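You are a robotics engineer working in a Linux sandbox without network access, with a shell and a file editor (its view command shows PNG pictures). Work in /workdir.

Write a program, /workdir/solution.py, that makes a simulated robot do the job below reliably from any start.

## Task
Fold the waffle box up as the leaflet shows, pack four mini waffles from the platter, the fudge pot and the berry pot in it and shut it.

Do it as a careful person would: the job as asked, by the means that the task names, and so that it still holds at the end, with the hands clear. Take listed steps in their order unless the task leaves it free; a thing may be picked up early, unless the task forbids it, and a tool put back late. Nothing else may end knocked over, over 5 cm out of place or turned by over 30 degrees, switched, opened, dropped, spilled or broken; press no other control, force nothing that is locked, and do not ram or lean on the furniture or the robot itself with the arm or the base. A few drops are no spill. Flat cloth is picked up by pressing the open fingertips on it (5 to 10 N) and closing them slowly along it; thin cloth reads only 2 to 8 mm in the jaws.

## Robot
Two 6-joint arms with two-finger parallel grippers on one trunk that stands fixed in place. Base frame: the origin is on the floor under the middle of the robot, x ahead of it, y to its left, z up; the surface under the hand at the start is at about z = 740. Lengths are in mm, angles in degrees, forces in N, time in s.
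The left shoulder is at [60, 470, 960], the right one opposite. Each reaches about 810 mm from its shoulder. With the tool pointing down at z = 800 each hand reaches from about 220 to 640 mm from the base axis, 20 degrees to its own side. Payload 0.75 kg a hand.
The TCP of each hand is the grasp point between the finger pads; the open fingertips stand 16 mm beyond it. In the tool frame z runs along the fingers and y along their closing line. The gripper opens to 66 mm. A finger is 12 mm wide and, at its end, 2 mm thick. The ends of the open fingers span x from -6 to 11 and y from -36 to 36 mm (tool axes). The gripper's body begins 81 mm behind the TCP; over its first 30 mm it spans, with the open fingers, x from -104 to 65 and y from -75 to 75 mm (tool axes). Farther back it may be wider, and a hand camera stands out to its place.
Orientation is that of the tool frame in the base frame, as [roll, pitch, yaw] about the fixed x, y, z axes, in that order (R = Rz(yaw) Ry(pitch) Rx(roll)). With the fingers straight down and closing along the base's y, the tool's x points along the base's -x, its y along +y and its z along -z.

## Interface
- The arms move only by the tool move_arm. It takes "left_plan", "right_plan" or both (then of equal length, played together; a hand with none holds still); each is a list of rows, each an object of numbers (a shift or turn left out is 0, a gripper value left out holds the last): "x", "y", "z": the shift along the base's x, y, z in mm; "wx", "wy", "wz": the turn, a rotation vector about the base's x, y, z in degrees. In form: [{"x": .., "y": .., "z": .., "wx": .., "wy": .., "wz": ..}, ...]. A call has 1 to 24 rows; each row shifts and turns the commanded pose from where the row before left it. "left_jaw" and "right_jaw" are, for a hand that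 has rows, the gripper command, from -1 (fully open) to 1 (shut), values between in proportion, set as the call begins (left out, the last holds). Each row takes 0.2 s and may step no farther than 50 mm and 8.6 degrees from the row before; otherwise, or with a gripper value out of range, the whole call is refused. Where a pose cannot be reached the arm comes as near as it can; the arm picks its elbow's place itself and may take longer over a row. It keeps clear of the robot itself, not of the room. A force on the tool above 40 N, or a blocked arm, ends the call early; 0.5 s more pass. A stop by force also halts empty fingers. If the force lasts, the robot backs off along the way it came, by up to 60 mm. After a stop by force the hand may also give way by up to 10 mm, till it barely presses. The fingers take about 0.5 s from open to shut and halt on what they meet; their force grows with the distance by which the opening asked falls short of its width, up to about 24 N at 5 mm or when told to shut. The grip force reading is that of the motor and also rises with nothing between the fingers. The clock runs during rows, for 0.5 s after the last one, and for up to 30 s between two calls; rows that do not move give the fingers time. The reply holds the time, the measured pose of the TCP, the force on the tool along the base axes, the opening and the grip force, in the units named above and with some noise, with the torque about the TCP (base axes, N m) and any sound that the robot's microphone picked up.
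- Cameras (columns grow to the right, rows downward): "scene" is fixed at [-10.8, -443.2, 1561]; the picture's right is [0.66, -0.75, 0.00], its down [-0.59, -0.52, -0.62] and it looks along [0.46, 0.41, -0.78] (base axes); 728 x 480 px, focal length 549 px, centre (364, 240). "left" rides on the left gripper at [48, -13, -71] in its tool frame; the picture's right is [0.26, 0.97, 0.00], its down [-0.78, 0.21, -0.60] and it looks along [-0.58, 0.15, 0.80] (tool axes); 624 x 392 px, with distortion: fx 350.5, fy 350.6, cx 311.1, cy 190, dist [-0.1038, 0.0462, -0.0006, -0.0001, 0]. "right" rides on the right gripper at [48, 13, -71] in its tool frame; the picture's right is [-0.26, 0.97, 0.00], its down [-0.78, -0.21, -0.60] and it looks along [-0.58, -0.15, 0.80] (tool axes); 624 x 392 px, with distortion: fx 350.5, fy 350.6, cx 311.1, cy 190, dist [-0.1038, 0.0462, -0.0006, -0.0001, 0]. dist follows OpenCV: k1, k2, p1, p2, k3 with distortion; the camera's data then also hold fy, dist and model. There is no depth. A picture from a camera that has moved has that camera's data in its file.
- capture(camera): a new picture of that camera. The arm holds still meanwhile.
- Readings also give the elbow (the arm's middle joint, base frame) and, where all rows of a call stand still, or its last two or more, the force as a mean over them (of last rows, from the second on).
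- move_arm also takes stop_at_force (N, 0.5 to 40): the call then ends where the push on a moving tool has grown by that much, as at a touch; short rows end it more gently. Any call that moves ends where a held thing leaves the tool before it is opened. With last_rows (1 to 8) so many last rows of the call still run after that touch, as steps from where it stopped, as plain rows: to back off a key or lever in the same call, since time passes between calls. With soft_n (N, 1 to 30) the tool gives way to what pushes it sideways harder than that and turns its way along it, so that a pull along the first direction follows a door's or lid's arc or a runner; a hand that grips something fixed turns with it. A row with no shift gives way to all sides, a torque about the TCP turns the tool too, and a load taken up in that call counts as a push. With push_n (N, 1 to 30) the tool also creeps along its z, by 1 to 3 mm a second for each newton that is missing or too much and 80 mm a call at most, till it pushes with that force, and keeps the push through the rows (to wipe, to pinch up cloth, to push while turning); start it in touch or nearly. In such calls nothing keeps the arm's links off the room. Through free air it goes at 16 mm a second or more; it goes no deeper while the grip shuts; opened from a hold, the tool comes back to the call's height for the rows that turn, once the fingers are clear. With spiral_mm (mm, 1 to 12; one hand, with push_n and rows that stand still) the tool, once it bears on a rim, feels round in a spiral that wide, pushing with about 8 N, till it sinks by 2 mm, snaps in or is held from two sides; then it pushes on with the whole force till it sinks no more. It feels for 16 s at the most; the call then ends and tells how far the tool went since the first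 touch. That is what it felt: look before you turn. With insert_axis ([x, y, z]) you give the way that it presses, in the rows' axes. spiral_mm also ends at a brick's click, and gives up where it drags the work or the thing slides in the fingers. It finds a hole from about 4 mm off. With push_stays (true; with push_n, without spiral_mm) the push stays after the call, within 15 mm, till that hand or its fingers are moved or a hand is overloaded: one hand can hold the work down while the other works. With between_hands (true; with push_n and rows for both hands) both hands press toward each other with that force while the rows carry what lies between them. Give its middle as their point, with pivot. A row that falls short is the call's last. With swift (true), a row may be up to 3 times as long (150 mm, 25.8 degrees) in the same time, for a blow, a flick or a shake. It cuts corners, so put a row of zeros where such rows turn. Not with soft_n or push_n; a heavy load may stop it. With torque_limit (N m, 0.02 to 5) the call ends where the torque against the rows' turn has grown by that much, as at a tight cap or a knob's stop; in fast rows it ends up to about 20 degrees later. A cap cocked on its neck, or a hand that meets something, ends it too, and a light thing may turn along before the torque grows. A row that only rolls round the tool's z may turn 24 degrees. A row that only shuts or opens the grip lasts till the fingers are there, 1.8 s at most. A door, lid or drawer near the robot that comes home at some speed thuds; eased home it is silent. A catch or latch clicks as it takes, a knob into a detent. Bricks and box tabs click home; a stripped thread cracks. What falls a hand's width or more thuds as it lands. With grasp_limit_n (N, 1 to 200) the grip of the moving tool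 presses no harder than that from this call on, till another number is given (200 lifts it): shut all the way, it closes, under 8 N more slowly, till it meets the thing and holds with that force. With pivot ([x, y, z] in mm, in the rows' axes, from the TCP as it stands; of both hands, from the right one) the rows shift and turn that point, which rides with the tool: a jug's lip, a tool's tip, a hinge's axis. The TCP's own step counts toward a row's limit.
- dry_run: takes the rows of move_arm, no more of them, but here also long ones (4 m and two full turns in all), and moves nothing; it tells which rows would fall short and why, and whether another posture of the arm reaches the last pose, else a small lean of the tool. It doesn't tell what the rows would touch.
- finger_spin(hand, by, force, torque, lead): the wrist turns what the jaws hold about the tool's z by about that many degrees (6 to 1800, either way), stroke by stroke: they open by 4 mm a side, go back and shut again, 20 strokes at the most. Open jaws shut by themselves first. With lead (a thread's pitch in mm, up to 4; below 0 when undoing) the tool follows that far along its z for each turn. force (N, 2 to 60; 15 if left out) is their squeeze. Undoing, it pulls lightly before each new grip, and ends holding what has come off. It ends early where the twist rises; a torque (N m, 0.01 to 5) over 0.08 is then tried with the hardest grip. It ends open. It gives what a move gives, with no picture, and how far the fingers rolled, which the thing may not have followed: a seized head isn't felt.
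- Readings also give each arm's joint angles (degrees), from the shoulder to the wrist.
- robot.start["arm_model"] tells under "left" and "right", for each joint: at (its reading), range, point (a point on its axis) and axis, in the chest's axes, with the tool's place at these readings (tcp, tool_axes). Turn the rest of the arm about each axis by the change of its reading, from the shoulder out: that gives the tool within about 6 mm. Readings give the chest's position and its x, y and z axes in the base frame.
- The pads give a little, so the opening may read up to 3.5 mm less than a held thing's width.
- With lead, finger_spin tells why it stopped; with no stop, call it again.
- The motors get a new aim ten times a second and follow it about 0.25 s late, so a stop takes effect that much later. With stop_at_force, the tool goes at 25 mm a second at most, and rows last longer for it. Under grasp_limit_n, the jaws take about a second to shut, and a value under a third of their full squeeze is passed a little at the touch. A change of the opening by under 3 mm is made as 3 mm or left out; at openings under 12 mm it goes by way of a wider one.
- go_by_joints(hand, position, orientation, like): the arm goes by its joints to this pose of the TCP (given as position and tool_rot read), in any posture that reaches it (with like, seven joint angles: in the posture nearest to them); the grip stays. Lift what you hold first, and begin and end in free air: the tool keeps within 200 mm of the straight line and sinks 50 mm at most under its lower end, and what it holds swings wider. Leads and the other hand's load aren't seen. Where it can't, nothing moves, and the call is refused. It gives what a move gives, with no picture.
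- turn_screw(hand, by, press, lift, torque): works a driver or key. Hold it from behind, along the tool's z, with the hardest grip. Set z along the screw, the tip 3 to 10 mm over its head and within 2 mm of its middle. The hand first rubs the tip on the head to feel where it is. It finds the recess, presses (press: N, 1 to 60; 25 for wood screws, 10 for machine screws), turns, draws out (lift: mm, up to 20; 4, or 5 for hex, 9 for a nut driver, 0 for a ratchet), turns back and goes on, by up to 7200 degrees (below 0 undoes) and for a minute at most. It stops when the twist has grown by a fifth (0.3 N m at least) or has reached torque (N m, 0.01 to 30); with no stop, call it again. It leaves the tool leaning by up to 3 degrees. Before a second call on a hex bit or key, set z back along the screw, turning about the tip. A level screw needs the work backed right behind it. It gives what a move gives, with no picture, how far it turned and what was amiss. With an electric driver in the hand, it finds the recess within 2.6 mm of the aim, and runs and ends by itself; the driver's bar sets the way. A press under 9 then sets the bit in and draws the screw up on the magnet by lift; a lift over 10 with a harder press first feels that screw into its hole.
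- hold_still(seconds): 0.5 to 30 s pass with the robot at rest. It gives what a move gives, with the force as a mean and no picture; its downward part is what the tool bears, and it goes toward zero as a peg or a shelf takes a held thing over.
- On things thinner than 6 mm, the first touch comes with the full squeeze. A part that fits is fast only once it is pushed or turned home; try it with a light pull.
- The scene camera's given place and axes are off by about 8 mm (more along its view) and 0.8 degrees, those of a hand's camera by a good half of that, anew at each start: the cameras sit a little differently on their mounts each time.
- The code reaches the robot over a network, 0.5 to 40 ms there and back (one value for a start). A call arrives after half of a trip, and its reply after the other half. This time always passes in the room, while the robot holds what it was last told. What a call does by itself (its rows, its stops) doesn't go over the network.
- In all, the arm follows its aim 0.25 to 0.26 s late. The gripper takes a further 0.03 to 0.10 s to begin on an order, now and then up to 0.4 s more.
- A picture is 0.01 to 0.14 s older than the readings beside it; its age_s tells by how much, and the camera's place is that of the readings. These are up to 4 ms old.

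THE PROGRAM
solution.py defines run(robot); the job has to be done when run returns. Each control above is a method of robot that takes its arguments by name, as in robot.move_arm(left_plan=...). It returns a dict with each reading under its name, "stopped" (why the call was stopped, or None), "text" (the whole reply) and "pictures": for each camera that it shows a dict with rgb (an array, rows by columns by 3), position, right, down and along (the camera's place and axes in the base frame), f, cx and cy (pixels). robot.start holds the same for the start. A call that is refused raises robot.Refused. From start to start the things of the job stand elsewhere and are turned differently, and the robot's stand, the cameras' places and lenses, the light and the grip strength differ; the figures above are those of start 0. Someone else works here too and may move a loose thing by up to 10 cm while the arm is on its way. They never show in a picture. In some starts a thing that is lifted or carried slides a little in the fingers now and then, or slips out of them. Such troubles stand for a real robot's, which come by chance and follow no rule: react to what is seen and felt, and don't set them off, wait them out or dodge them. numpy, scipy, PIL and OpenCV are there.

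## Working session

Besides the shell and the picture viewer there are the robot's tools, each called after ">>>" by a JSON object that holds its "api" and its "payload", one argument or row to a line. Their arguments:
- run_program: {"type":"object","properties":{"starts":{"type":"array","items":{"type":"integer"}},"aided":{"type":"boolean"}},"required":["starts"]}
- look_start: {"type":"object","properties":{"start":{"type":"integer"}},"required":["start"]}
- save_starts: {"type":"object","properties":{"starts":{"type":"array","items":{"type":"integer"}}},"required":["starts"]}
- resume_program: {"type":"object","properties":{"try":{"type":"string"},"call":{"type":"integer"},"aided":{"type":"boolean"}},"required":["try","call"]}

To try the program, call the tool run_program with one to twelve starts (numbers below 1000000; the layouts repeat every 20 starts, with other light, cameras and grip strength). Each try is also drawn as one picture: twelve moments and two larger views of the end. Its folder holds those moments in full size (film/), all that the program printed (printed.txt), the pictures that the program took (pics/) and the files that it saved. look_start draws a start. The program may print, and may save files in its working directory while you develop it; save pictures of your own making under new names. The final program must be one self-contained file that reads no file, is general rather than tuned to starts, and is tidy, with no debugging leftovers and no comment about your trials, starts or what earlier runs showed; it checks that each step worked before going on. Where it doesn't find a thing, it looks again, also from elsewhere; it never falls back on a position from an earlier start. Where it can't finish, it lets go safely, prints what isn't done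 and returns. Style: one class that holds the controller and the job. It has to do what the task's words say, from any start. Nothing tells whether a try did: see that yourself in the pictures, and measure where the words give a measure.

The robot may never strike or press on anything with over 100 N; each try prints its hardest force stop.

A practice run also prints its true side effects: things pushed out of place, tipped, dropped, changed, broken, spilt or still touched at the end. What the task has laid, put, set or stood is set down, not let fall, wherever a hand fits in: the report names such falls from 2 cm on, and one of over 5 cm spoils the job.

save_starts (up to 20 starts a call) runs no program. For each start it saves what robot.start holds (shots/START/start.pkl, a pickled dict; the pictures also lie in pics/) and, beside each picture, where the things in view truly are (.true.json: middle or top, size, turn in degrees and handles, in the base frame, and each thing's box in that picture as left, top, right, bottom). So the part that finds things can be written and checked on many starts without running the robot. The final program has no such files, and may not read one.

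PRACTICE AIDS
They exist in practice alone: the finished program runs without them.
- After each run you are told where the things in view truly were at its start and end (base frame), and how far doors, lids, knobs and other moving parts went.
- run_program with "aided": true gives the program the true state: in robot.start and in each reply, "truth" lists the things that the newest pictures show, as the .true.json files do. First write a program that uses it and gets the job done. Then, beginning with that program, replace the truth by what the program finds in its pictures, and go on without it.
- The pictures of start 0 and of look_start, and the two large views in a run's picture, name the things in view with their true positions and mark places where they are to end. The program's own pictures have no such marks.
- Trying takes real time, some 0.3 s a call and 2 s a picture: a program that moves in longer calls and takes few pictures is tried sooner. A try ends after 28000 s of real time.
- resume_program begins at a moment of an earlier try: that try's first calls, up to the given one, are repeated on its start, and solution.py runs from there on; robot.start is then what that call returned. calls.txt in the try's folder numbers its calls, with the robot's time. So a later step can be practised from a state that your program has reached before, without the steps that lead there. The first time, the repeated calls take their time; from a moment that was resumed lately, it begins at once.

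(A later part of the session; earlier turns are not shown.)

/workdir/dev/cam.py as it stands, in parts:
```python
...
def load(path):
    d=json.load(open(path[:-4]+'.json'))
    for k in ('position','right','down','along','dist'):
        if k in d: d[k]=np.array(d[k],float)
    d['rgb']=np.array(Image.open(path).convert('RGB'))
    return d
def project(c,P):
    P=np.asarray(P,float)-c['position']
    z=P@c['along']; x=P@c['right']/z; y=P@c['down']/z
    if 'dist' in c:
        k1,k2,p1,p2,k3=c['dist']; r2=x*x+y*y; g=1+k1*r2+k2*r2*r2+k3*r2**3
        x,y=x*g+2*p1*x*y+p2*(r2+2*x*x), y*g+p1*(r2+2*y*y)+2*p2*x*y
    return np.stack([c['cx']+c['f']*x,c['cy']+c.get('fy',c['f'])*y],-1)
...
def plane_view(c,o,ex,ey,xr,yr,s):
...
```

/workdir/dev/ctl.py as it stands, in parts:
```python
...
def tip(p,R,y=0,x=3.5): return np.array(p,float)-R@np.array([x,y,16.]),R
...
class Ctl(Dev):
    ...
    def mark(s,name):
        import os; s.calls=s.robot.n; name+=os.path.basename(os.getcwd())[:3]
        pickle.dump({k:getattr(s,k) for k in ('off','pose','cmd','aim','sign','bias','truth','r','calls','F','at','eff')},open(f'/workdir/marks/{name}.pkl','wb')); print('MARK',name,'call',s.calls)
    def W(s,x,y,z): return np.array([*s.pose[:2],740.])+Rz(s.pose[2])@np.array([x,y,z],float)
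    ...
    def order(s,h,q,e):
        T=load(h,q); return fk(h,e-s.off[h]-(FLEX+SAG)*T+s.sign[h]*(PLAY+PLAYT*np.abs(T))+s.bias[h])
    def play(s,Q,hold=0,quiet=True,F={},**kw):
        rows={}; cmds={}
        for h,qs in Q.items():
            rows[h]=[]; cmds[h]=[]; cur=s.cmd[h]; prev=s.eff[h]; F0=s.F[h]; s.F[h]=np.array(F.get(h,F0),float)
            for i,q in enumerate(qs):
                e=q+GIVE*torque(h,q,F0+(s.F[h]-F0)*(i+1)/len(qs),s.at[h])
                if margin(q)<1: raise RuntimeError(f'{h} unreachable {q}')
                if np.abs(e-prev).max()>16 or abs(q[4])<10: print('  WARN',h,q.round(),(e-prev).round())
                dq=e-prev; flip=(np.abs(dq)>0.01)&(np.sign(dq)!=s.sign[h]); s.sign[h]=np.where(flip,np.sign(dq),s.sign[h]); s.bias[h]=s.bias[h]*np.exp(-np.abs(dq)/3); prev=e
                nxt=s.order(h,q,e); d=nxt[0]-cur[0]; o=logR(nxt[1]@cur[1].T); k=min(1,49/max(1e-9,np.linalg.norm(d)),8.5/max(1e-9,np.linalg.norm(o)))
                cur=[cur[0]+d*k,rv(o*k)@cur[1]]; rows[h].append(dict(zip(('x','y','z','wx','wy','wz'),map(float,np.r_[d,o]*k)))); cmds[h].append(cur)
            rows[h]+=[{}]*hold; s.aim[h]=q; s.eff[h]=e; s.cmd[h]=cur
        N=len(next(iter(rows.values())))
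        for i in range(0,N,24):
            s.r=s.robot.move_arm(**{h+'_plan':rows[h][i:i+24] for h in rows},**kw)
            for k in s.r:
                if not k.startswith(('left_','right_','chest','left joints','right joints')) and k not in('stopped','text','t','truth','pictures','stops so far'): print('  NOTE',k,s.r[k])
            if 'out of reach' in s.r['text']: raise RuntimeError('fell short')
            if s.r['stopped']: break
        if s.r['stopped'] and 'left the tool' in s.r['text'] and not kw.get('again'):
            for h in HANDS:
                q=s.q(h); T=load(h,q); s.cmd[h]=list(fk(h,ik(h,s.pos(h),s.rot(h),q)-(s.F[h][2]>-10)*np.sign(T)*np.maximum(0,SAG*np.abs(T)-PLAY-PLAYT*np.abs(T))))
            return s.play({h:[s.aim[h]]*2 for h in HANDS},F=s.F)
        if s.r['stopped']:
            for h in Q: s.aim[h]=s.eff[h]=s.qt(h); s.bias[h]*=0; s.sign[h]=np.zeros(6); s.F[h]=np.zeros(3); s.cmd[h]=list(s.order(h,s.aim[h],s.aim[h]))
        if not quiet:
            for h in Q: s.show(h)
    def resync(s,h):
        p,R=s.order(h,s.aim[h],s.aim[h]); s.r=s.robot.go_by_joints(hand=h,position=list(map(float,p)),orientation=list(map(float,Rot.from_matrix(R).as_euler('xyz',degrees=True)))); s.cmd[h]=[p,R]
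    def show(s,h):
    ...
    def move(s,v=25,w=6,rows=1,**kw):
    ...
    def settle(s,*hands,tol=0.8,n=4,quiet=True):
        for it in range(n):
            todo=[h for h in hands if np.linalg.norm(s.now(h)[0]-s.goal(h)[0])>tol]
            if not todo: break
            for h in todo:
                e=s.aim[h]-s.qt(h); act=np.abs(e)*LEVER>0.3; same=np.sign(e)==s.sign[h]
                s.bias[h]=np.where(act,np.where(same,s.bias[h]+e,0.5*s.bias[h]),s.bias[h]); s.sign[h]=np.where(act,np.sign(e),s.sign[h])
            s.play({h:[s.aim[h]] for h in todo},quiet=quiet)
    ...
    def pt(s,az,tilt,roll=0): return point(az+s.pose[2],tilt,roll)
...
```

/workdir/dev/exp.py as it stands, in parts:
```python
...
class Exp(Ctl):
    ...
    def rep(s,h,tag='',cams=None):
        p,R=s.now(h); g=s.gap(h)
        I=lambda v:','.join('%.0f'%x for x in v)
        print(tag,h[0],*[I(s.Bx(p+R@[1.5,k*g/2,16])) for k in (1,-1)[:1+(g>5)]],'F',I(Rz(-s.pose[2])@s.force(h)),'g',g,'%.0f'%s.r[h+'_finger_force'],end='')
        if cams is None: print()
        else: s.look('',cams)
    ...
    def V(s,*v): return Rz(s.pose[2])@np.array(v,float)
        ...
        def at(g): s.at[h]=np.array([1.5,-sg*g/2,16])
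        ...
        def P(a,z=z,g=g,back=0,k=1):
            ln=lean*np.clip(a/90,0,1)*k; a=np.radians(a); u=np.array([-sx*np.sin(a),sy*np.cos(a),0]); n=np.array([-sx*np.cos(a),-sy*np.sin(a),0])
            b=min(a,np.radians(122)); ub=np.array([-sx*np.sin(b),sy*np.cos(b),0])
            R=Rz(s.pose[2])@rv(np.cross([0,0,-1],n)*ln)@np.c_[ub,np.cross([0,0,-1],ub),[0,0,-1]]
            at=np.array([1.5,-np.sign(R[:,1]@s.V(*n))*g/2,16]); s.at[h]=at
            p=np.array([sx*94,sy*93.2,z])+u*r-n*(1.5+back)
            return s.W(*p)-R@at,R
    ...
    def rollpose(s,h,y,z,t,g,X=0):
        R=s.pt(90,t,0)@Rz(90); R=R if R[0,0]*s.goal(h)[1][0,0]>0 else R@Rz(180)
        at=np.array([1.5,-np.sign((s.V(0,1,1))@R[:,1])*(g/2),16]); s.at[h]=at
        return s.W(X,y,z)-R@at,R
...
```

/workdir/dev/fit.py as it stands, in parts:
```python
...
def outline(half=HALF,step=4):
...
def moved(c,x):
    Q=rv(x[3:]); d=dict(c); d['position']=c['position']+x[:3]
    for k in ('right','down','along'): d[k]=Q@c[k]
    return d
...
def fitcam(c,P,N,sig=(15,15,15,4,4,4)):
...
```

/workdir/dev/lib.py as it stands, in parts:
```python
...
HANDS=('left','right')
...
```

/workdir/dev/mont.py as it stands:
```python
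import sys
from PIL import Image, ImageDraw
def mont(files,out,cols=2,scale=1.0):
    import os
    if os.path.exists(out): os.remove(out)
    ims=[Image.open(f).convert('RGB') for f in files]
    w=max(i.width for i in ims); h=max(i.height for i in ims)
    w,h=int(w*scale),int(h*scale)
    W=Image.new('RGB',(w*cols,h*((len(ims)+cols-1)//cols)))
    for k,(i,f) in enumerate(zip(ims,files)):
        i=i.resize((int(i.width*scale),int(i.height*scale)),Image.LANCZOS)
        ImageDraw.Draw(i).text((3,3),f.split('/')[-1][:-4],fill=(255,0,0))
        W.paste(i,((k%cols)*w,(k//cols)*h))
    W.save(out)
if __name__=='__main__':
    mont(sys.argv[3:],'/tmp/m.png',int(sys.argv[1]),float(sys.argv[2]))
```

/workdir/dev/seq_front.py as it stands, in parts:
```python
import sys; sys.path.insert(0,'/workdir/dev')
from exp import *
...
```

```bash
cd /workdir; cat > solution.py <<'E'
import sys; sys.path.insert(0,'/workdir/dev')
from exp import *
def run(robot):
    d=Exp(robot,'/workdir/marks/r063.pkl'); cams=['right','scene']
    h='right'
    A=lambda *a:d.rollpose(h,*a,X=0)
    def I(y,z,t,g):
        p=A(y-g*np.cos(np.radians(t)),z-g*np.sin(np.radians(t)),t,g); d.at[h][1]*=-1; return p
    def O(al,ph,s):
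        a=np.radians(al); b=np.radians(al+ph); return -96.7-50.9*np.cos(a)-s*np.cos(b)-1.5*np.sin(b),1.5+50.9*np.sin(a)+s*np.sin(b)-1.5*np.cos(b)
    d.move(right=[I(-75,112,25,66),I(-145,112,25,66),I(-140,82,25,66)])
    for al,ph in ((60,55),(88,65),(90,92)):
        b=np.radians(al+ph); d.move(right=I(*O(al,ph,45),25,66),F={h:d.V(0,np.sin(b),np.cos(b))*(1.5 if al<80 else 3)},v=6)
    d.rep(h,'flat',cams)
    for y,z,t,g in ((-51,52,15,51),(-52,42,8,48),(-55,31,3,44),(-61,21,0,38),(-68,14,0,31)):
        d.move(right=I(y,z,t,g),right_jaw=1-g/33,rows=4,w=4,F={h:(0,0,-4)}); d.rep(h,g,cams)
    d.mark('i')
    for g in (24,17,0):
        d.move(right=A(-98.2,13,0,max(g,9.8)),right_jaw=1-g/33,rows=8,F={h:(0,0,0)}); d.rep(h,g,cams)
    d.r=d.robot.move_arm(right_plan=[{}]*10,right_jaw=1); print([(k,v) for k,v in d.r.items() if 'sound' in k or 'click' in str(v)[:2000] and k!='text']); d.rep(h,'shut',cams); d.mark('j')
    d.r=d.robot.move_arm(right_plan=[{}]*10,right_jaw=0); d.rep(h,'open',cams); d.mark('k')
E
```

```text
(no output)
```

>>> {"api": "resume_program", "payload": {
  "try": "063_start3",
  "call": 269,
  "aided": true
}}

```text
start 3: the program ran to its end; ended at 536 s after 38 calls; force stops 0; side effects: wx box is still touched; wx box inner is still touched; picture: runs/065_start3/film.png
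truly, at the start (base frame, mm): waffle box middle [473.0, 55.0, 741.0], turned -14.0 degrees; mini waffle middle [399.0, -221.0, 758.0], turned -96.0 degrees; waffle box inside top [473.0, 56.0, 743.0], turned -14.0 degrees; mini waffle middle [387.0, -305.0, 758.0], turned -101.0 degrees; mini waffle middle [472.0, -317.0, 758.0], turned -95.0 degrees; mini waffle middle [484.0, -234.0, 758.0], turned -100.0 degrees; fudge pot middle [569.0, -246.0, 764.0], turned -89.0 degrees; berry pot middle [557.0, -329.0, 764.0], turned -109.0 degrees; waffle box left side middle [359.0, 84.0, 741.0], turned to 0.0 degrees (shut 90.0, open 0.0); waffle box left front ear middle [329.0, -35.0, 741.0], turned to -0.0 degrees (shut 90.0, open 0.0); platter middle [477.0, -275.0, 744.0], turned -98.0 degrees; waffle box front wall middle [442.0, -64.0, 741.0], turned to -0.0 degrees (shut 90.0, open 0.0); waffle box wall top middle [435.0, -92.0, 741.0], turned to -0.0 degrees (shut 90.0, open 0.0); waffle box inner wall middle [428.0, -119.0, 741.0], turned to 0.0 degrees (shut 90.0, open 0.0); waffle box left back ear middle [389.0, 202.0, 741.0], turned to 0.0 degrees (shut 90.0, open 0.0); waffle box back wall middle [503.0, 173.0, 741.0], turned to -0.0 degrees (shut 90.0, open 0.0)
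truly, at the end (base frame, mm): waffle box middle [356.0, 53.0, 741.0], turned -9.0 degrees; mini waffle middle [399.0, -221.0, 758.0], turned -96.0 degrees; waffle box inside top [356.0, 55.0, 743.0], turned -9.0 degrees; mini waffle middle [387.0, -305.0, 758.0], turned -101.0 degrees; mini waffle middle [472.0, -317.0, 758.0], turned -95.0 degrees; mini waffle middle [484.0, -234.0, 758.0], turned -100.0 degrees; fudge pot middle [569.0, -246.0, 764.0], turned -89.0 degrees; berry pot middle [557.0, -329.0, 764.0], turned -109.0 degrees; waffle box front wall middle [341.0, -43.0, 767.0], turned to 88.2 degrees (shut 90.0, open 0.0); waffle box inner wall middle [343.0, -28.0, 771.0], turned to 85.2 degrees (shut 90.0, open 0.0); waffle box wall top middle [341.0, -40.0, 794.0], turned to 74.6 degrees (shut 90.0, open 0.0); waffle box back wall middle [375.0, 174.0, 741.0], turned to 0.1 degrees (shut 90.0, open 0.0); waffle box left side middle [265.0, 68.0, 767.0], turned to 89.6 degrees (shut 90.0, open 0.0); waffle box left back ear middle [280.0, 188.0, 767.0], turned to -7.6 degrees (shut 90.0, open 0.0); waffle box right side middle [446.0, 39.0, 767.0], turned to 89.7 degrees (shut 90.0, open 0.0); waffle box right back ear middle [470.0, 158.0, 767.0], turned to -9.4 degrees (shut 90.0, open 0.0)
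truly, parts that move: waffle box left side turns from 90 (shut) to 0 (open) degrees: 0 at the start, 0 to 90.1 on the way, 89.6 at the end; waffle box left front ear turns from 90 (shut) to 0 (open) degrees: -0 at the start, -0 to 90.5 on the way, 90.5 at the end; waffle box front wall turns from 90 (shut) to 0 (open) degrees: -0 at the start, -0 to 90.1 on the way, 88.2 at the end; waffle box wall top turns from 90 (shut) to 0 (open) degrees: -0 at the start, -0 to 97.4 on the way, 74.6 at the end; waffle box inner wall turns from 90 (shut) to 0 (open) degrees: 0 at the start, 0 to 93.8 on the way, 85.2 at the end; waffle box left back ear turns from 90 (shut) to 0 (open) degrees: 0 at the start, -7.6 to 0 on the way, -7.6 at the end; waffle box back wall turns from 90 (shut) to 0 (open) degrees: -0 at the start, -0 to 0.1 on the way, 0.1 at the end; waffle box right front ear turns from 90 (shut) to 0 (open) degrees: 87.5 at the start, 87.5 to 90.5 on the way, 90.5 at the end
flat r -1,-53,53 -1,-113,25 F -2,-3,5 g 65.8 0   (356.0,52.6,-8.5|0) top=91 in=8 fw=85 Ffe=90 Nfe=90 N=89 Nbe=-8 F=89 Fbe=-10
51 r -0,-54,51 -0,-103,38 F -1,-4,3 g 51.0 0   (356.0,52.6,-8.5|0) top=94 in=10 fw=83 N=90 Nbe=-8 F=90 Fbe=-10
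48 r 0,-54,46 1,-101,39 F -2,-6,8 g 47.6 0   (356.0,52.6,-8.5|0) in=22 top=89 fw=83 N=90 Nbe=-8 F=90 Fbe=-10
44 r 0,-56,33 0,-100,30 F -2,-3,4 g 44.1 0   (356.2,52.6,-8.6|0) in=40 top=88 fw=87 N=90 Nbe=-8 F=90 Fbe=-10
  NOTE stopped in row 4 (right hand) the held thing left the tool; the commanded pose is now the measured one
38 r -0,-58,26 -0,-97,25 F -2,-3,3 g 38.6 0   (356.0,52.6,-8.6|0) in=40 top=97 fw=88 N=90 Nbe=-8 F=90 Fbe=-10
31 r 0,-65,20 0,-97,19 F 0,1,4 g 32.5 0   (356.2,53.2,-8.7|0) in=51 fw=90 top=97 N=90 Nbe=-8 F=90 Fbe=-10
MARK i065 call 291
  NOTE stopped in row 5 (right hand) the held thing left the tool; the commanded pose is now the measured one
24 r 0,-73,19 0,-95,19 F -1,2,-5 g 21.8 19   (356.2,53.6,-8.6|0) in=64 fw=89 top=96 N=90 Nbe=-8 F=90 Fbe=-9
17 r 0,-73,19 0,-95,19 F 3,10,0 g 21.5 15   (356.2,53.6,-8.6|0) in=67 fw=89 top=94 N=90 Nbe=-8 F=90 Fbe=-9
0 r -1,-79,19 -1,-95,19 F 3,9,-0 g 16.2 23   (355.6,53.4,-9.0|0) in=90 fw=89 top=79 N=90 Nbe=-8 F=90 Fbe=-9
[]
shut r -1,-80,19 -1,-95,19 F 3,7,0 g 15.1 21   (355.6,53.4,-9.0|0) in=94 fw=89 top=76 N=90 Nbe=-8 F=90 Fbe=-9
MARK j065 call 304
open r 0,-73,20 0,-106,20 F 1,5,-3 g 33.3 2   (355.6,53.4,-9.0|0) fw=88 in=85 top=75 N=90 Nbe=-8 F=90 Fbe=-9
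MARK k065 call 307
```

```bash
cd /workdir; cat > solution.py <<'E'
import sys; sys.path.insert(0,'/workdir/dev')
from exp import *
def run(robot):
    d=Exp(robot,'/workdir/marks/k065.pkl'); cams=['right','scene']
    h='right'
    A=lambda *a:d.rollpose(h,*a,X=0)
    def still(n,**kw):
        d.r=d.robot.move_arm(right_plan=[{}]*n,**kw); print([(k,v) for k,v in d.r.items() if 'sound' in k or 'click' in str(v)[:2000] and k!='text'],end='')
    still(2,right_jaw=1-40/33)
    d.move(right=A(-104,7,-5,40),v=5); d.settle(h); d.rep(h,'low',cams)
    for g in (30,20,0):
        d.move(right=A(-100,7,-5,max(g,9.8)),right_jaw=1-g/33,rows=3); still(5); d.rep(h,g,cams)
    for i in range(3): still(10); d.rep(h,'shut',cams)
    d.mark('j')
    still(10,right_jaw=-.3); d.rep(h,'open',cams); d.mark('k')
E
```

```text
(no output)
```

>>> {"api": "resume_program", "payload": {
  "try": "065_start3",
  "call": 307,
  "aided": true
}}

```text
start 3: the program ran to its end; ended at 560 s after 32 calls; force stops 0; side effects: wx box is still touched; wx box inner is still touched; picture: runs/066_start3/film.png
truly, at the start (base frame, mm): waffle box middle [473.0, 55.0, 741.0], turned -14.0 degrees; mini waffle middle [399.0, -221.0, 758.0], turned -96.0 degrees; waffle box inside top [473.0, 56.0, 743.0], turned -14.0 degrees; mini waffle middle [387.0, -305.0, 758.0], turned -101.0 degrees; mini waffle middle [472.0, -317.0, 758.0], turned -95.0 degrees; mini waffle middle [484.0, -234.0, 758.0], turned -100.0 degrees; fudge pot middle [569.0, -246.0, 764.0], turned -89.0 degrees; berry pot middle [557.0, -329.0, 764.0], turned -109.0 degrees; waffle box left side middle [359.0, 84.0, 741.0], turned to 0.0 degrees (shut 90.0, open 0.0); waffle box left front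 ear middle [329.0, -35.0, 741.0], turned to -0.0 degrees (shut 90.0, open 0.0); platter middle [477.0, -275.0, 744.0], turned -98.0 degrees; waffle box front wall middle [442.0, -64.0, 741.0], turned to -0.0 degrees (shut 90.0, open 0.0); waffle box wall top middle [435.0, -92.0, 741.0], turned to -0.0 degrees (shut 90.0, open 0.0); waffle box inner wall middle [428.0, -119.0, 741.0], turned to 0.0 degrees (shut 90.0, open 0.0); waffle box left back ear middle [389.0, 202.0, 741.0], turned to 0.0 degrees (shut 90.0, open 0.0); waffle box back wall middle [503.0, 173.0, 741.0], turned to -0.0 degrees (shut 90.0, open 0.0)
truly, at the end (base frame, mm): waffle box middle [351.0, 49.0, 741.0], turned -10.0 degrees; mini waffle middle [399.0, -221.0, 758.0], turned -96.0 degrees; waffle box inside top [352.0, 51.0, 743.0], turned -10.0 degrees; mini waffle middle [387.0, -305.0, 758.0], turned -101.0 degrees; mini waffle middle [472.0, -317.0, 758.0], turned -95.0 degrees; mini waffle middle [484.0, -234.0, 758.0], turned -100.0 degrees; fudge pot middle [569.0, -246.0, 764.0], turned -89.0 degrees; berry pot middle [557.0, -329.0, 764.0], turned -109.0 degrees; waffle box inner wall middle [338.0, -29.0, 777.0], turned to 99.9 degrees (shut 90.0, open 0.0); waffle box wall top middle [335.0, -47.0, 795.0], turned to 46.6 degrees (shut 90.0, open 0.0); waffle box back wall middle [372.0, 170.0, 741.0], turned to 0.1 degrees (shut 90.0, open 0.0); waffle box left side middle [261.0, 65.0, 767.0], turned to 89.1 degrees (shut 90.0, open 0.0); waffle box left back ear middle [277.0, 185.0, 767.0], turned to -7.6 degrees (shut 90.0, open 0.0); waffle box right side middle [442.0, 34.0, 767.0], turned to 89.1 degrees (shut 90.0, open 0.0); waffle box right back ear middle [467.0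, 153.0, 767.0], turned to -9.4 degrees (shut 90.0, open 0.0); waffle box lid middle [391.0, 285.0, 742.0], turned to -0.1 degrees (shut 90.0, open 0.0)
truly, parts that move: waffle box left side turns from 90 (shut) to 0 (open) degrees: 0 at the start, 0 to 90.1 on the way, 89.1 at the end; waffle box left front ear turns from 90 (shut) to 0 (open) degrees: -0 at the start, -0 to 90.5 on the way, 89.5 at the end; waffle box front wall turns from 90 (shut) to 0 (open) degrees: -0 at the start, -0 to 90.1 on the way, 89 at the end; waffle box wall top turns from 90 (shut) to 0 (open) degrees: -0 at the start, -0 to 97.4 on the way, 46.6 at the end; waffle box inner wall turns from 90 (shut) to 0 (open) degrees: 0 at the start, 0 to 126.3 on the way, 99.9 at the end; waffle box left back ear turns from 90 (shut) to 0 (open) degrees: 0 at the start, -7.6 to 0 on the way, -7.6 at the end; waffle box back wall turns from 90 (shut) to 0 (open) degrees: -0 at the start, -0 to 1.2 on the way, 0.1 at the end; waffle box right front ear turns from 90 (shut) to 0 (open) degrees: 87.5 at the start, 87.5 to 90.5 on the way, 89.4 at the end
[]low r -0,-60,6 -0,-102,9 F -2,-0,-2 g 41.5 3   (355.6,53.4,-9.0|0) in=70 fw=86 top=73 N=89 Nbe=-8 F=89 Fbe=-9
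[]30 r -1,-65,6 -1,-98,8 F 2,12,-7 g 32.2 10   (354.4,52.4,-9.2|0) in=89 fw=87 top=60 N=89 Nbe=-8 F=89 Fbe=-9
[]20 r -3,-75,6 -3,-99,7 F -0,6,-1 g 23.8 16   (352.0,50.2,-9.4|0) in=118 top=40 N=89 Nbe=-8 F=89 Fbe=-9
[]0 r -5,-77,7 -5,-100,9 F 2,15,-3 g 22.6 23   (350.8,49.2,-10.0|1) in=124 top=35 N=89 Nbe=-8 F=89 Fbe=-9
[]shut r -5,-78,8 -5,-100,9 F 2,13,-3 g 22.0 22   (350.6,49.2,-9.8|1) in=126 top=34 N=89 Nbe=-8 F=89 Fbe=-9
[]shut r -5,-78,8 -5,-100,10 F 3,11,-2 g 22.0 22   (350.7,49.0,-9.6|1) in=126 top=33 N=89 Nbe=-8 F=89 Fbe=-9
[]shut r -5,-78,8 -5,-100,10 F 2,12,-3 g 22.0 22   (350.6,48.7,-9.8|1) in=126 top=33 N=89 Nbe=-8 F=89 Fbe=-9
MARK j066 call 336
[]open r -3,-68,9 -3,-112,12 F 2,13,-6 g 44.1 3   (350.9,49.5,-9.7|0) in=100 top=47 N=89 Nbe=-8 F=89 Fbe=-9
MARK k066 call 339
```

```bash
cd /workdir; python3 dev/mont.py 2 1.3 $(ls runs/066_start3/pics/*right.png | sed -n '1p;2p;3p;6p')
```

```text
(no output)
```

View /tmp/m.png

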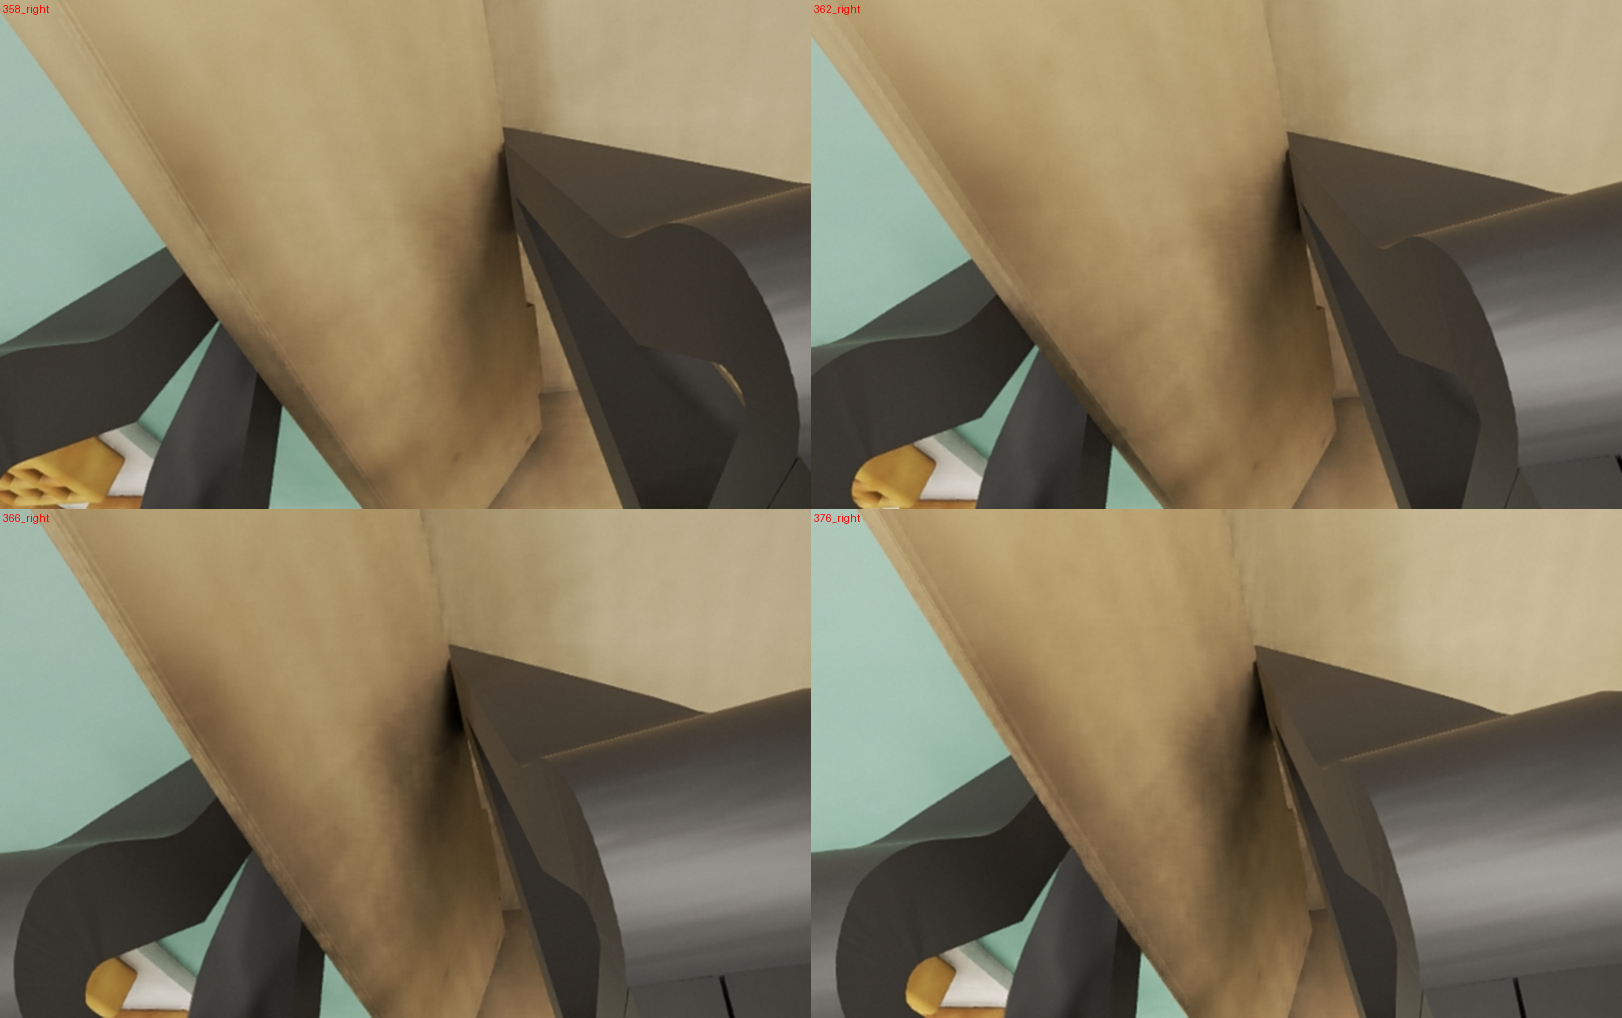

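```bash
cd /workdir; python3 - <<'E'
s=open('dev/ctl.py').read()
a=s.index("        if s.r['stopped'] and 'left the tool'"); b=s.index("        if s.r['stopped']:\n            for h in Q: s.aim")
s=s[:a]+"""        if s.r['stopped'] and 'left the tool' in s.r['text']:
            for h in HANDS: s.resync(h)
            return
"""+s[b:]
s=s.replace("p,R=s.order(h,s.aim[h],s.aim[h]); s.r=s.robot.go_by_joints","p,R=s.order(h,s.aim[h],s.eff[h]); s.r=s.robot.go_by_joints")
open('dev/ctl.py','w').write(s)
E
cat > solution.py <<'E'
import sys; sys.path.insert(0,'/workdir/dev')
from exp import *
def run(robot):
    d=Exp(robot,'/workdir/marks/r063.pkl'); cams=['right','scene']
    h='right'
    A=lambda *a:d.rollpose(h,*a,X=0)
    def still(n,**kw):
        d.r=d.robot.move_arm(right_plan=[{}]*n,**kw); print([(k,v) for k,v in d.r.items() if 'sound' in k or 'click' in str(v)[:2000] and k!='text'],end='')
    def I(y,z,t,g):
        p=A(y-g*np.cos(np.radians(t)),z-g*np.sin(np.radians(t)),t,g); d.at[h][1]*=-1; return p
    def O(al,ph,s):
        a=np.radians(al); b=np.radians(al+ph); return -96.7-50.9*np.cos(a)-s*np.cos(b)-1.5*np.sin(b),1.5+50.9*np.sin(a)+s*np.sin(b)-1.5*np.cos(b)
    d.move(right=[I(-75,112,25,66),I(-145,112,25,66),I(-140,82,25,66)])
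    for al,ph in ((60,55),(88,65),(90,92)):
        b=np.radians(al+ph); d.move(right=I(*O(al,ph,45),25,66),F={h:d.V(0,np.sin(b),np.cos(b))*(1.5 if al<80 else 3)},v=6)
    d.move(right=I(-51,52,10,51),right_jaw=1-51/33,rows=4,w=4); G=51
    for ps in (12,24,36,46,55,63,69):
        a=np.radians(ps); s=40+ps/30; y,z=-89.9+s*np.cos(a)+1.5*np.sin(a),52.4-s*np.sin(a)+1.5*np.cos(a); g=y+98.5
        d.move(right=I(y,z,max(0,10-ps/3),g),right_jaw=1-G/33,rows=3,w=4,F={h:(0,0,-5)}); d.settle(h,n=1,tol=2); d.rep(h,(ps,round(y),round(z)),cams); G=g
    d.mark('i')
    d.move(right=A(-98.5,10,0,G),right_jaw=1-G/33,rows=3); d.settle(h,n=2,tol=1.5); d.rep(h,'low',cams)
    d.move(right=A(-98.2,10,0,10),right_jaw=1,rows=3,F={h:(0,0,0)}); d.rep(h,'sq',cams)
    for i in range(2): still(10); d.rep(h,'shut',cams)
    d.rep('left'); d.mark('j')
    still(10,right_jaw=0); d.rep(h,'open',cams); d.mark('k')
E
```

```text
(no output)
```

>>> {"api": "resume_program", "payload": {
  "try": "063_start3",
  "call": 269,
  "aided": true
}}

```text
start 3: the program ran to its end; ended at 538 s after 47 calls; force stops 0; side effects: wx box is still touched; picture: runs/067_start3/film.png
truly, at the start (base frame, mm): waffle box middle [473.0, 55.0, 741.0], turned -14.0 degrees; mini waffle middle [399.0, -221.0, 758.0], turned -96.0 degrees; waffle box inside top [473.0, 56.0, 743.0], turned -14.0 degrees; mini waffle middle [387.0, -305.0, 758.0], turned -101.0 degrees; mini waffle middle [472.0, -317.0, 758.0], turned -95.0 degrees; mini waffle middle [484.0, -234.0, 758.0], turned -100.0 degrees; fudge pot middle [569.0, -246.0, 764.0], turned -89.0 degrees; berry pot middle [557.0, -329.0, 764.0], turned -109.0 degrees; waffle box left side middle [359.0, 84.0, 741.0],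 turned to 0.0 degrees (shut 90.0, open 0.0); waffle box left front ear middle [329.0, -35.0, 741.0], turned to -0.0 degrees (shut 90.0, open 0.0); platter middle [477.0, -275.0, 744.0], turned -98.0 degrees; waffle box front wall middle [442.0, -64.0, 741.0], turned to -0.0 degrees (shut 90.0, open 0.0); waffle box wall top middle [435.0, -92.0, 741.0], turned to -0.0 degrees (shut 90.0, open 0.0); waffle box inner wall middle [428.0, -119.0, 741.0], turned to 0.0 degrees (shut 90.0, open 0.0); waffle box left back ear middle [389.0, 202.0, 741.0], turned to 0.0 degrees (shut 90.0, open 0.0); waffle box back wall middle [503.0, 173.0, 741.0], turned to -0.0 degrees (shut 90.0, open 0.0)
truly, at the end (base frame, mm): waffle box middle [356.0, 52.0, 741.0], turned -9.0 degrees; mini waffle middle [399.0, -221.0, 758.0], turned -96.0 degrees; waffle box inside top [356.0, 54.0, 743.0], turned -9.0 degrees; mini waffle middle [387.0, -305.0, 758.0], turned -101.0 degrees; mini waffle middle [472.0, -317.0, 758.0], turned -95.0 degrees; mini waffle middle [484.0, -234.0, 758.0], turned -100.0 degrees; fudge pot middle [569.0, -246.0, 764.0], turned -89.0 degrees; berry pot middle [557.0, -329.0, 764.0], turned -109.0 degrees; waffle box front wall middle [341.0, -44.0, 767.0], turned to 89.8 degrees (shut 90.0, open 0.0); waffle box inner wall middle [342.0, -37.0, 770.0], turned to 108.4 degrees (shut 90.0, open 0.0); waffle box wall top middle [341.0, -40.0, 794.0], turned to 69.7 degrees (shut 90.0, open 0.0); waffle box back wall middle [374.0, 173.0, 741.0], turned to 0.2 degrees (shut 90.0, open 0.0); waffle box left side middle [265.0, 66.0, 767.0], turned to 90.2 degrees (shut 90.0, open 0.0); waffle box left back ear middle [280.0, 186.0, 767.0], turned to -7.6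 degrees (shut 90.0, open 0.0); waffle box right side middle [446.0, 38.0, 767.0], turned to 90.4 degrees (shut 90.0, open 0.0); waffle box right back ear middle [469.0, 157.0, 767.0], turned to -9.4 degrees (shut 90.0, open 0.0)
truly, parts that move: waffle box left side turns from 90 (shut) to 0 (open) degrees: 0 at the start, 0 to 91.5 on the way, 90.2 at the end; waffle box left front ear turns from 90 (shut) to 0 (open) degrees: -0 at the start, -0 to 95 on the way, 95 at the end; waffle box front wall turns from 90 (shut) to 0 (open) degrees: -0 at the start, -0 to 90 on the way, 89.8 at the end; waffle box wall top turns from 90 (shut) to 0 (open) degrees: -0 at the start, -0 to 98 on the way, 69.7 at the end; waffle box inner wall turns from 90 (shut) to 0 (open) degrees: 0 at the start, 0 to 109.6 on the way, 108.4 at the end; waffle box left back ear turns from 90 (shut) to 0 (open) degrees: 0 at the start, -7.6 to 0 on the way, -7.6 at the end; waffle box back wall turns from 90 (shut) to 0 (open) degrees: -0 at the start, -0 to 0.2 on the way, 0.2 at the end; waffle box right front ear turns from 90 (shut) to 0 (open) degrees: 87.5 at the start, 87.5 to 94.7 on the way, 94.7 at the end
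(12, -50, 45) r 0,-49,43 0,-100,38 F -2,-5,5 g 50.8 0   (356.0,52.6,-8.5|0) in=11 top=97 fw=89 Ffe=95 Nfe=95 N=91 Nbe=-8 F=91 Fbe=-10
(24, -52, 37) r 0,-52,37 0,-99,36 F -1,-4,6 g 47.6 0   (356.0,52.6,-8.5|0) in=21 top=96 fw=89 N=92 Nbe=-8 F=92 Fbe=-10
(36, -56, 29) r -0,-53,28 0,-101,28 F -2,-5,4 g 47.8 0   (356.0,52.6,-8.5|0) in=31 top=98 fw=89 N=92 Nbe=-8 F=92 Fbe=-10
(46, -60, 24) r -1,-57,24 -0,-100,24 F -1,3,-1 g 43.5 2   (355.8,52.6,-8.5|0) in=39 top=97 fw=89 N=92 Nbe=-8 F=92 Fbe=-10
(55, -65, 19) r -1,-61,19 -1,-100,19 F 1,1,6 g 38.6 0   (355.8,52.6,-8.5|0) in=47 fw=89 top=98 N=92 Nbe=-8 F=92 Fbe=-10
(63, -69, 16) r -1,-67,15 -1,-101,15 F 2,6,-0 g 34.2 1   (355.8,52.6,-8.5|0) in=55 fw=89 top=98 N=91 Nbe=-8 F=92 Fbe=-9
(69, -73, 13) r -2,-71,14 -2,-101,14 F 3,8,2 g 29.6 1   (355.8,52.6,-8.5|0) in=61 fw=89 top=98 N=91 Nbe=-8 F=92 Fbe=-9
MARK i067 call 299
low r -2,-70,11 -2,-96,11 F -2,1,8 g 25.8 3   (355.4,52.4,-8.6|0) in=62 fw=89 top=97 N=91 Nbe=-8 F=92 Fbe=-9
sq r -2,-86,13 -2,-96,13 F 1,6,-0 g 9.9 17   (355.4,52.2,-8.7|0) fw=90 in=109 top=70 N=90 Nbe=-8 F=90 Fbe=-9
[]shut r -2,-87,13 -2,-96,13 F 0,7,-6 g 8.4 23   (355.4,52.2,-8.7|0) fw=90 in=110 top=70 N=90 Nbe=-8 F=90 Fbe=-9
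[]shut r -2,-88,13 -2,-96,13 F 1,8,-7 g 8.4 23   (355.4,51.8,-8.7|0) fw=90 in=110 top=71 N=90 Nbe=-8 F=90 Fbe=-9
 l -36,49,6 30,49,6 F 1,-1,24 g 66.1 0
MARK j067 call 313
[]open r 5,-82,12 5,-115,12 F 0,1,-2 g 33.3 0   (355.4,51.8,-8.7|0) fw=90 in=108 top=70 N=90 Nbe=-8 F=90 Fbe=-9
MARK k067 call 316
```

```bash
cd /workdir; grep -il click runs/067_start3/*.txt; tail -5 runs/067_start3/calls.txt | cut -c1-300; cat > solution.py <<'E'
import sys; sys.path.insert(0,'/workdir/dev')
from exp import *
def run(robot):
    d=Exp(robot,'/workdir/marks/k067.pkl'); cams=['right','scene']
    h='right'
    A=lambda *a:d.rollpose(h,*a,X=0)
    d.move(right=A(-110,80,0,33)); d.robot.hold_still(seconds=5); d.rep(h,'up',cams)
    R=d.pt(90,0,0); d.at[h]=np.array([3.5,0,16]); P=lambda z:tip(d.W(0,-91.5,z),R)
    d.move(right=P(75),right_jaw=-1); d.move(right=P(62)); d.settle(h); d.move(right=P(57),v=3); d.rep(h,'touch',cams)
    for f in (5,10,15,20,25):
        d.move(right=P(55),F={h:(0,0,-f)},rows=3); d.rep(h,f,cams)
    d.move(right=P(57),F={h:(0,0,0)},rows=2); d.move(right=P(100)); d.robot.hold_still(seconds=10); d.rep(h,'up',cams); d.mark('l')
E
```

```text
312 535.7 s capture
313 535.7 s capture
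314 538.4 s move_arm
315 538.5 s capture
316 538.5 s capture
```

>>> {"api": "resume_program", "payload": {
  "try": "067_start3",
  "call": 316,
  "aided": true
}}

```text
start 3: the program ran to its end; ended at 572 s after 33 calls; force stops 0; side effects: wx box is still touched; picture: runs/068_start3/film.png
truly, at the start (base frame, mm): waffle box middle [473.0, 55.0, 741.0], turned -14.0 degrees; mini waffle middle [399.0, -221.0, 758.0], turned -96.0 degrees; waffle box inside top [473.0, 56.0, 743.0], turned -14.0 degrees; mini waffle middle [387.0, -305.0, 758.0], turned -101.0 degrees; mini waffle middle [472.0, -317.0, 758.0], turned -95.0 degrees; mini waffle middle [484.0, -234.0, 758.0], turned -100.0 degrees; fudge pot middle [569.0, -246.0, 764.0], turned -89.0 degrees; berry pot middle [557.0, -329.0, 764.0], turned -109.0 degrees; waffle box left side middle [359.0, 84.0, 741.0], turned to 0.0 degrees (shut 90.0, open 0.0); waffle box left front ear middle [329.0, -35.0, 741.0], turned to -0.0 degrees (shut 90.0, open 0.0); platter middle [477.0, -275.0, 744.0], turned -98.0 degrees; waffle box front wall middle [442.0, -64.0, 741.0], turned to -0.0 degrees (shut 90.0, open 0.0); waffle box wall top middle [435.0, -92.0, 741.0], turned to -0.0 degrees (shut 90.0, open 0.0); waffle box inner wall middle [428.0, -119.0, 741.0], turned to 0.0 degrees (shut 90.0, open 0.0); waffle box left back ear middle [389.0, 202.0, 741.0], turned to 0.0 degrees (shut 90.0, open 0.0); waffle box back wall middle [503.0, 173.0, 741.0], turned to -0.0 degrees (shut 90.0, open 0.0)
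truly, at the end (base frame, mm): waffle box middle [356.0, 52.0, 741.0], turned -9.0 degrees; mini waffle middle [399.0, -221.0, 758.0], turned -96.0 degrees; waffle box inside top [356.0, 54.0, 743.0], turned -9.0 degrees; mini waffle middle [387.0, -305.0, 758.0], turned -101.0 degrees; mini waffle middle [472.0, -317.0, 758.0], turned -95.0 degrees; mini waffle middle [484.0, -234.0, 758.0], turned -100.0 degrees; fudge pot middle [569.0, -246.0, 764.0], turned -89.0 degrees; berry pot middle [557.0, -329.0, 764.0], turned -109.0 degrees; waffle box back wall middle [374.0, 173.0, 741.0], turned to 0.2 degrees (shut 90.0, open 0.0); waffle box wall top middle [341.0, -40.0, 794.0], turned to 69.8 degrees (shut 90.0, open 0.0); waffle box inner wall middle [342.0, -36.0, 770.0], turned to 107.3 degrees (shut 90.0, open 0.0); waffle box front wall middle [341.0, -44.0, 767.0], turned to 89.7 degrees (shut 90.0, open 0.0); waffle box left side middle [265.0, 66.0, 767.0], turned to 89.6 degrees (shut 90.0, open 0.0); waffle box left back ear middle [280.0, 187.0, 767.0], turned to -7.6 degrees (shut 90.0, open 0.0); waffle box right side middle [446.0, 38.0, 767.0], turned to 89.9 degrees (shut 90.0, open 0.0); waffle box right back ear middle [469.0, 157.0, 767.0], turned to -9.4 degrees (shut 90.0, open 0.0)
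truly, parts that move: waffle box left side turns from 90 (shut) to 0 (open) degrees: 0 at the start, 0 to 91.5 on the way, 89.6 at the end; waffle box left front ear turns from 90 (shut) to 0 (open) degrees: -0 at the start, -0 to 95 on the way, 89.6 at the end; waffle box front wall turns from 90 (shut) to 0 (open) degrees: -0 at the start, -0 to 90 on the way, 89.7 at the end; waffle box wall top turns from 90 (shut) to 0 (open) degrees: -0 at the start, -0 to 98 on the way, 69.8 at the end; waffle box inner wall turns from 90 (shut) to 0 (open) degrees: 0 at the start, 0 to 109.6 on the way, 107.3 at the end; waffle box left back ear turns from 90 (shut) to 0 (open) degrees: 0 at the start, -7.6 to 0 on the way, -7.6 at the end; waffle box back wall turns from 90 (shut) to 0 (open) degrees: -0 at the start, -0 to 0.2 on the way, 0.2 at the end; waffle box right front ear turns from 90 (shut) to 0 (open) degrees: 87.5 at the start, 87.5 to 94.7 on the way, 89.6 at the end
up r 7,-80,80 6,-113,80 F 1,1,-3 g 33.3 0   (355.4,51.8,-8.7|0) top=70 in=108 fw=90 N=90 Nbe=-8 F=90 Fbe=-9
touch r -32,-89,60 35,-89,59 F -0,0,2 g 66.1 0   (355.4,51.8,-8.7|0) top=70 in=108 fw=90 N=90 Nbe=-8 F=90 Fbe=-9
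5 r -31,-89,58 35,-89,58 F 1,0,11 g 66.1 0   (355.4,51.8,-8.7|0) top=70 in=108 fw=90 N=90 Nbe=-8 F=90 Fbe=-9
10 r -31,-89,58 35,-89,58 F 1,2,17 g 66.1 0   (355.4,51.8,-8.7|0) top=70 in=108 fw=90 N=90 Nbe=-8 F=90 Fbe=-9
15 r -31,-89,58 35,-89,58 F 1,-2,21 g 66.1 0   (355.4,51.8,-8.7|0) top=70 in=108 fw=90 N=90 Nbe=-8 F=90 Fbe=-9
20 r -31,-89,58 35,-89,58 F 1,-0,26 g 66.1 0   (355.4,51.8,-8.7|0) top=70 in=107 fw=90 N=90 Nbe=-8 F=90 Fbe=-9
25 r -31,-89,58 35,-89,58 F 1,2,32 g 66.1 0   (355.4,51.8,-8.7|0) top=70 in=107 fw=90 N=90 Nbe=-8 F=90 Fbe=-9
up r -31,-91,102 35,-91,101 F 1,1,-2 g 66.1 0   (355.4,52.0,-8.8|0) top=70 in=107 fw=90 N=90 Nbe=-8 F=90 Fbe=-9
MARK l068 call 349
```

```bash
cd /workdir; ls /tmp/*.pkl; cat > dev/t9.py <<'E'
import sys; sys.path.insert(0,'/workdir/dev')
from fit import *
from cam import plane_view
L=pickle.load(open('/workdir/runs/006_start3/log.pkl','rb'))
P0,N0,I=outline(); yaw=-14.12; o=np.array([471.65,54.9,740]); B=Rz(yaw)
ims=[]
for k,(n,c,r,t) in enumerate(L):
    if n=='scene': continue
    c={k:(np.array(v) if isinstance(v,list) else v) for k,v in c.items()}
    for sx in (1,-1):
        p=o+B@[50*sx,-90,3]; uv=project(c,p); dist=np.linalg.norm(p-c['position'])
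        if 60<uv[0]<560 and 40<uv[1]<250 and dist<300 and (p-c['position'])@c['along']>0:
            x,C,r_,_=fitcam(c,o+P0@B.T,N0@B.T); c2=moved(c,x)
            ims.append((dist,k,plane_view(c2,o+[0,0,3],B[:,0],B[:,1],(50*sx-30,50*sx+30),(-110,-75),10)))
ims.sort(key=lambda a:a[0]); print([(round(a[0]),a[1]) for a in ims])
a=[i[2][:350,:600] for i in ims[:4]]
cv2.imwrite('/tmp/m.png',np.vstack([np.hstack(a[:2]),np.hstack(a[2:4])])[...,::-1])
E
python3 dev/t9.py
```

```text
/tmp/fits.pkl
/tmp/th.pkl
[(207, 45), (211, 44), (211, 45), (216, 39), (220, 49), (224, 51), (233, 34), (233, 40), (236, 48), (236, 54), (236, 44), (237, 55), (240, 23), (240, 51), (242, 55), (243, 36), (245, 53), (246, 33), (247, 13), (255, 49), (257, 34), (261, 37), (263, 42), (266, 38), (269, 5), (270, 31), (271, 43), (271, 40), (272, 47), (275, 46), (276, 12), (278, 31), (278, 19), (280, 35), (280, 52), (283, 56), (284, 57), (285, 58), (286, 50), (287, 32), (287, 56), (288, 57), (288, 39), (289, 58), (293, 54), (293, 33)]
```

View /tmp/m.png

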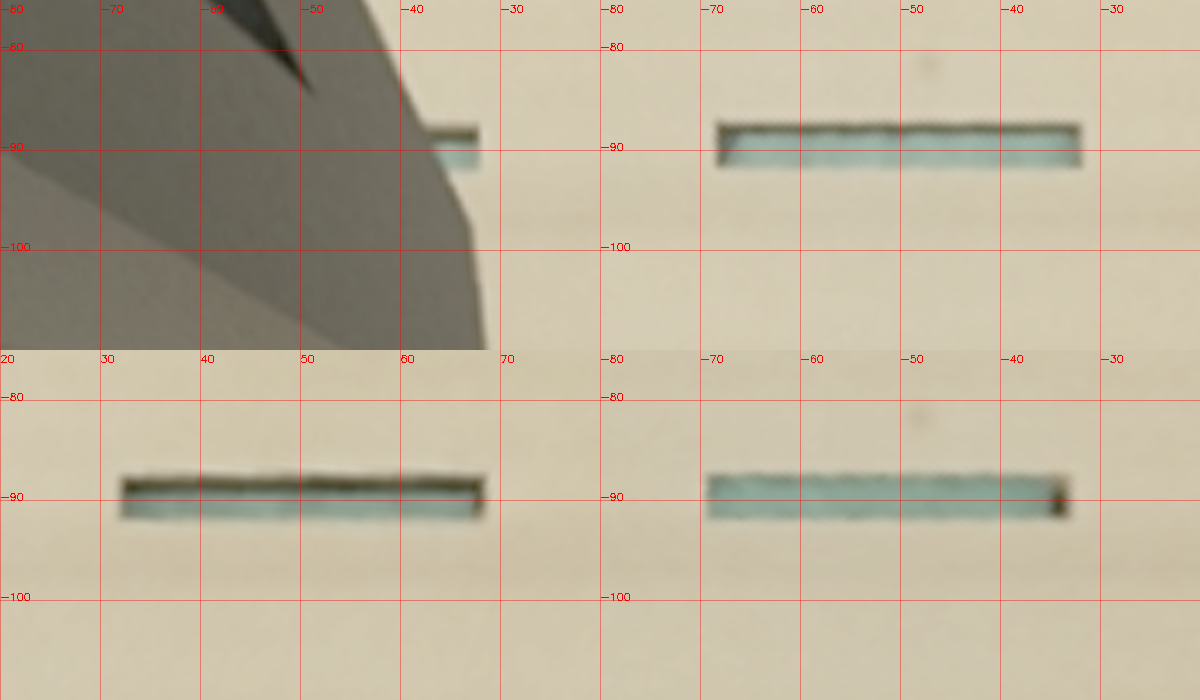

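```bash
cd /workdir; cat > solution.py <<'E'
import sys; sys.path.insert(0,'/workdir/dev')
from exp import *
def run(robot):
    d=Exp(robot,'/workdir/marks/j067.pkl'); cams=['right','scene']
    h='right'
    A=lambda *a:d.rollpose(h,*a,X=0)
    def still(n,**kw):
        d.r=d.robot.move_arm(right_plan=[{}]*n,**kw); print([(k,v) for k,v in d.r.items() if 'sound' in k or 'click' in str(v)[:2000] and k!='text'],end='')
    def ang(): print('   ',{k:d.ang[k] for k in ('fw','top','in','Nfe','Ffe')})
    for f in (12,8,5,3,2):
        still(12,right_jaw=1,grasp_limit_n=f); d.rep(h,f,cams); ang()
    d.mark('m')
    d.move(right=A(-98.2,8,0,10),rows=5,F={h:(0,0,-8)}); d.rep(h,'down',cams); ang()
    still(10,right_jaw=0); d.rep(h,'open',cams); ang(); d.mark('k')
E
```

```text
(no output)
```

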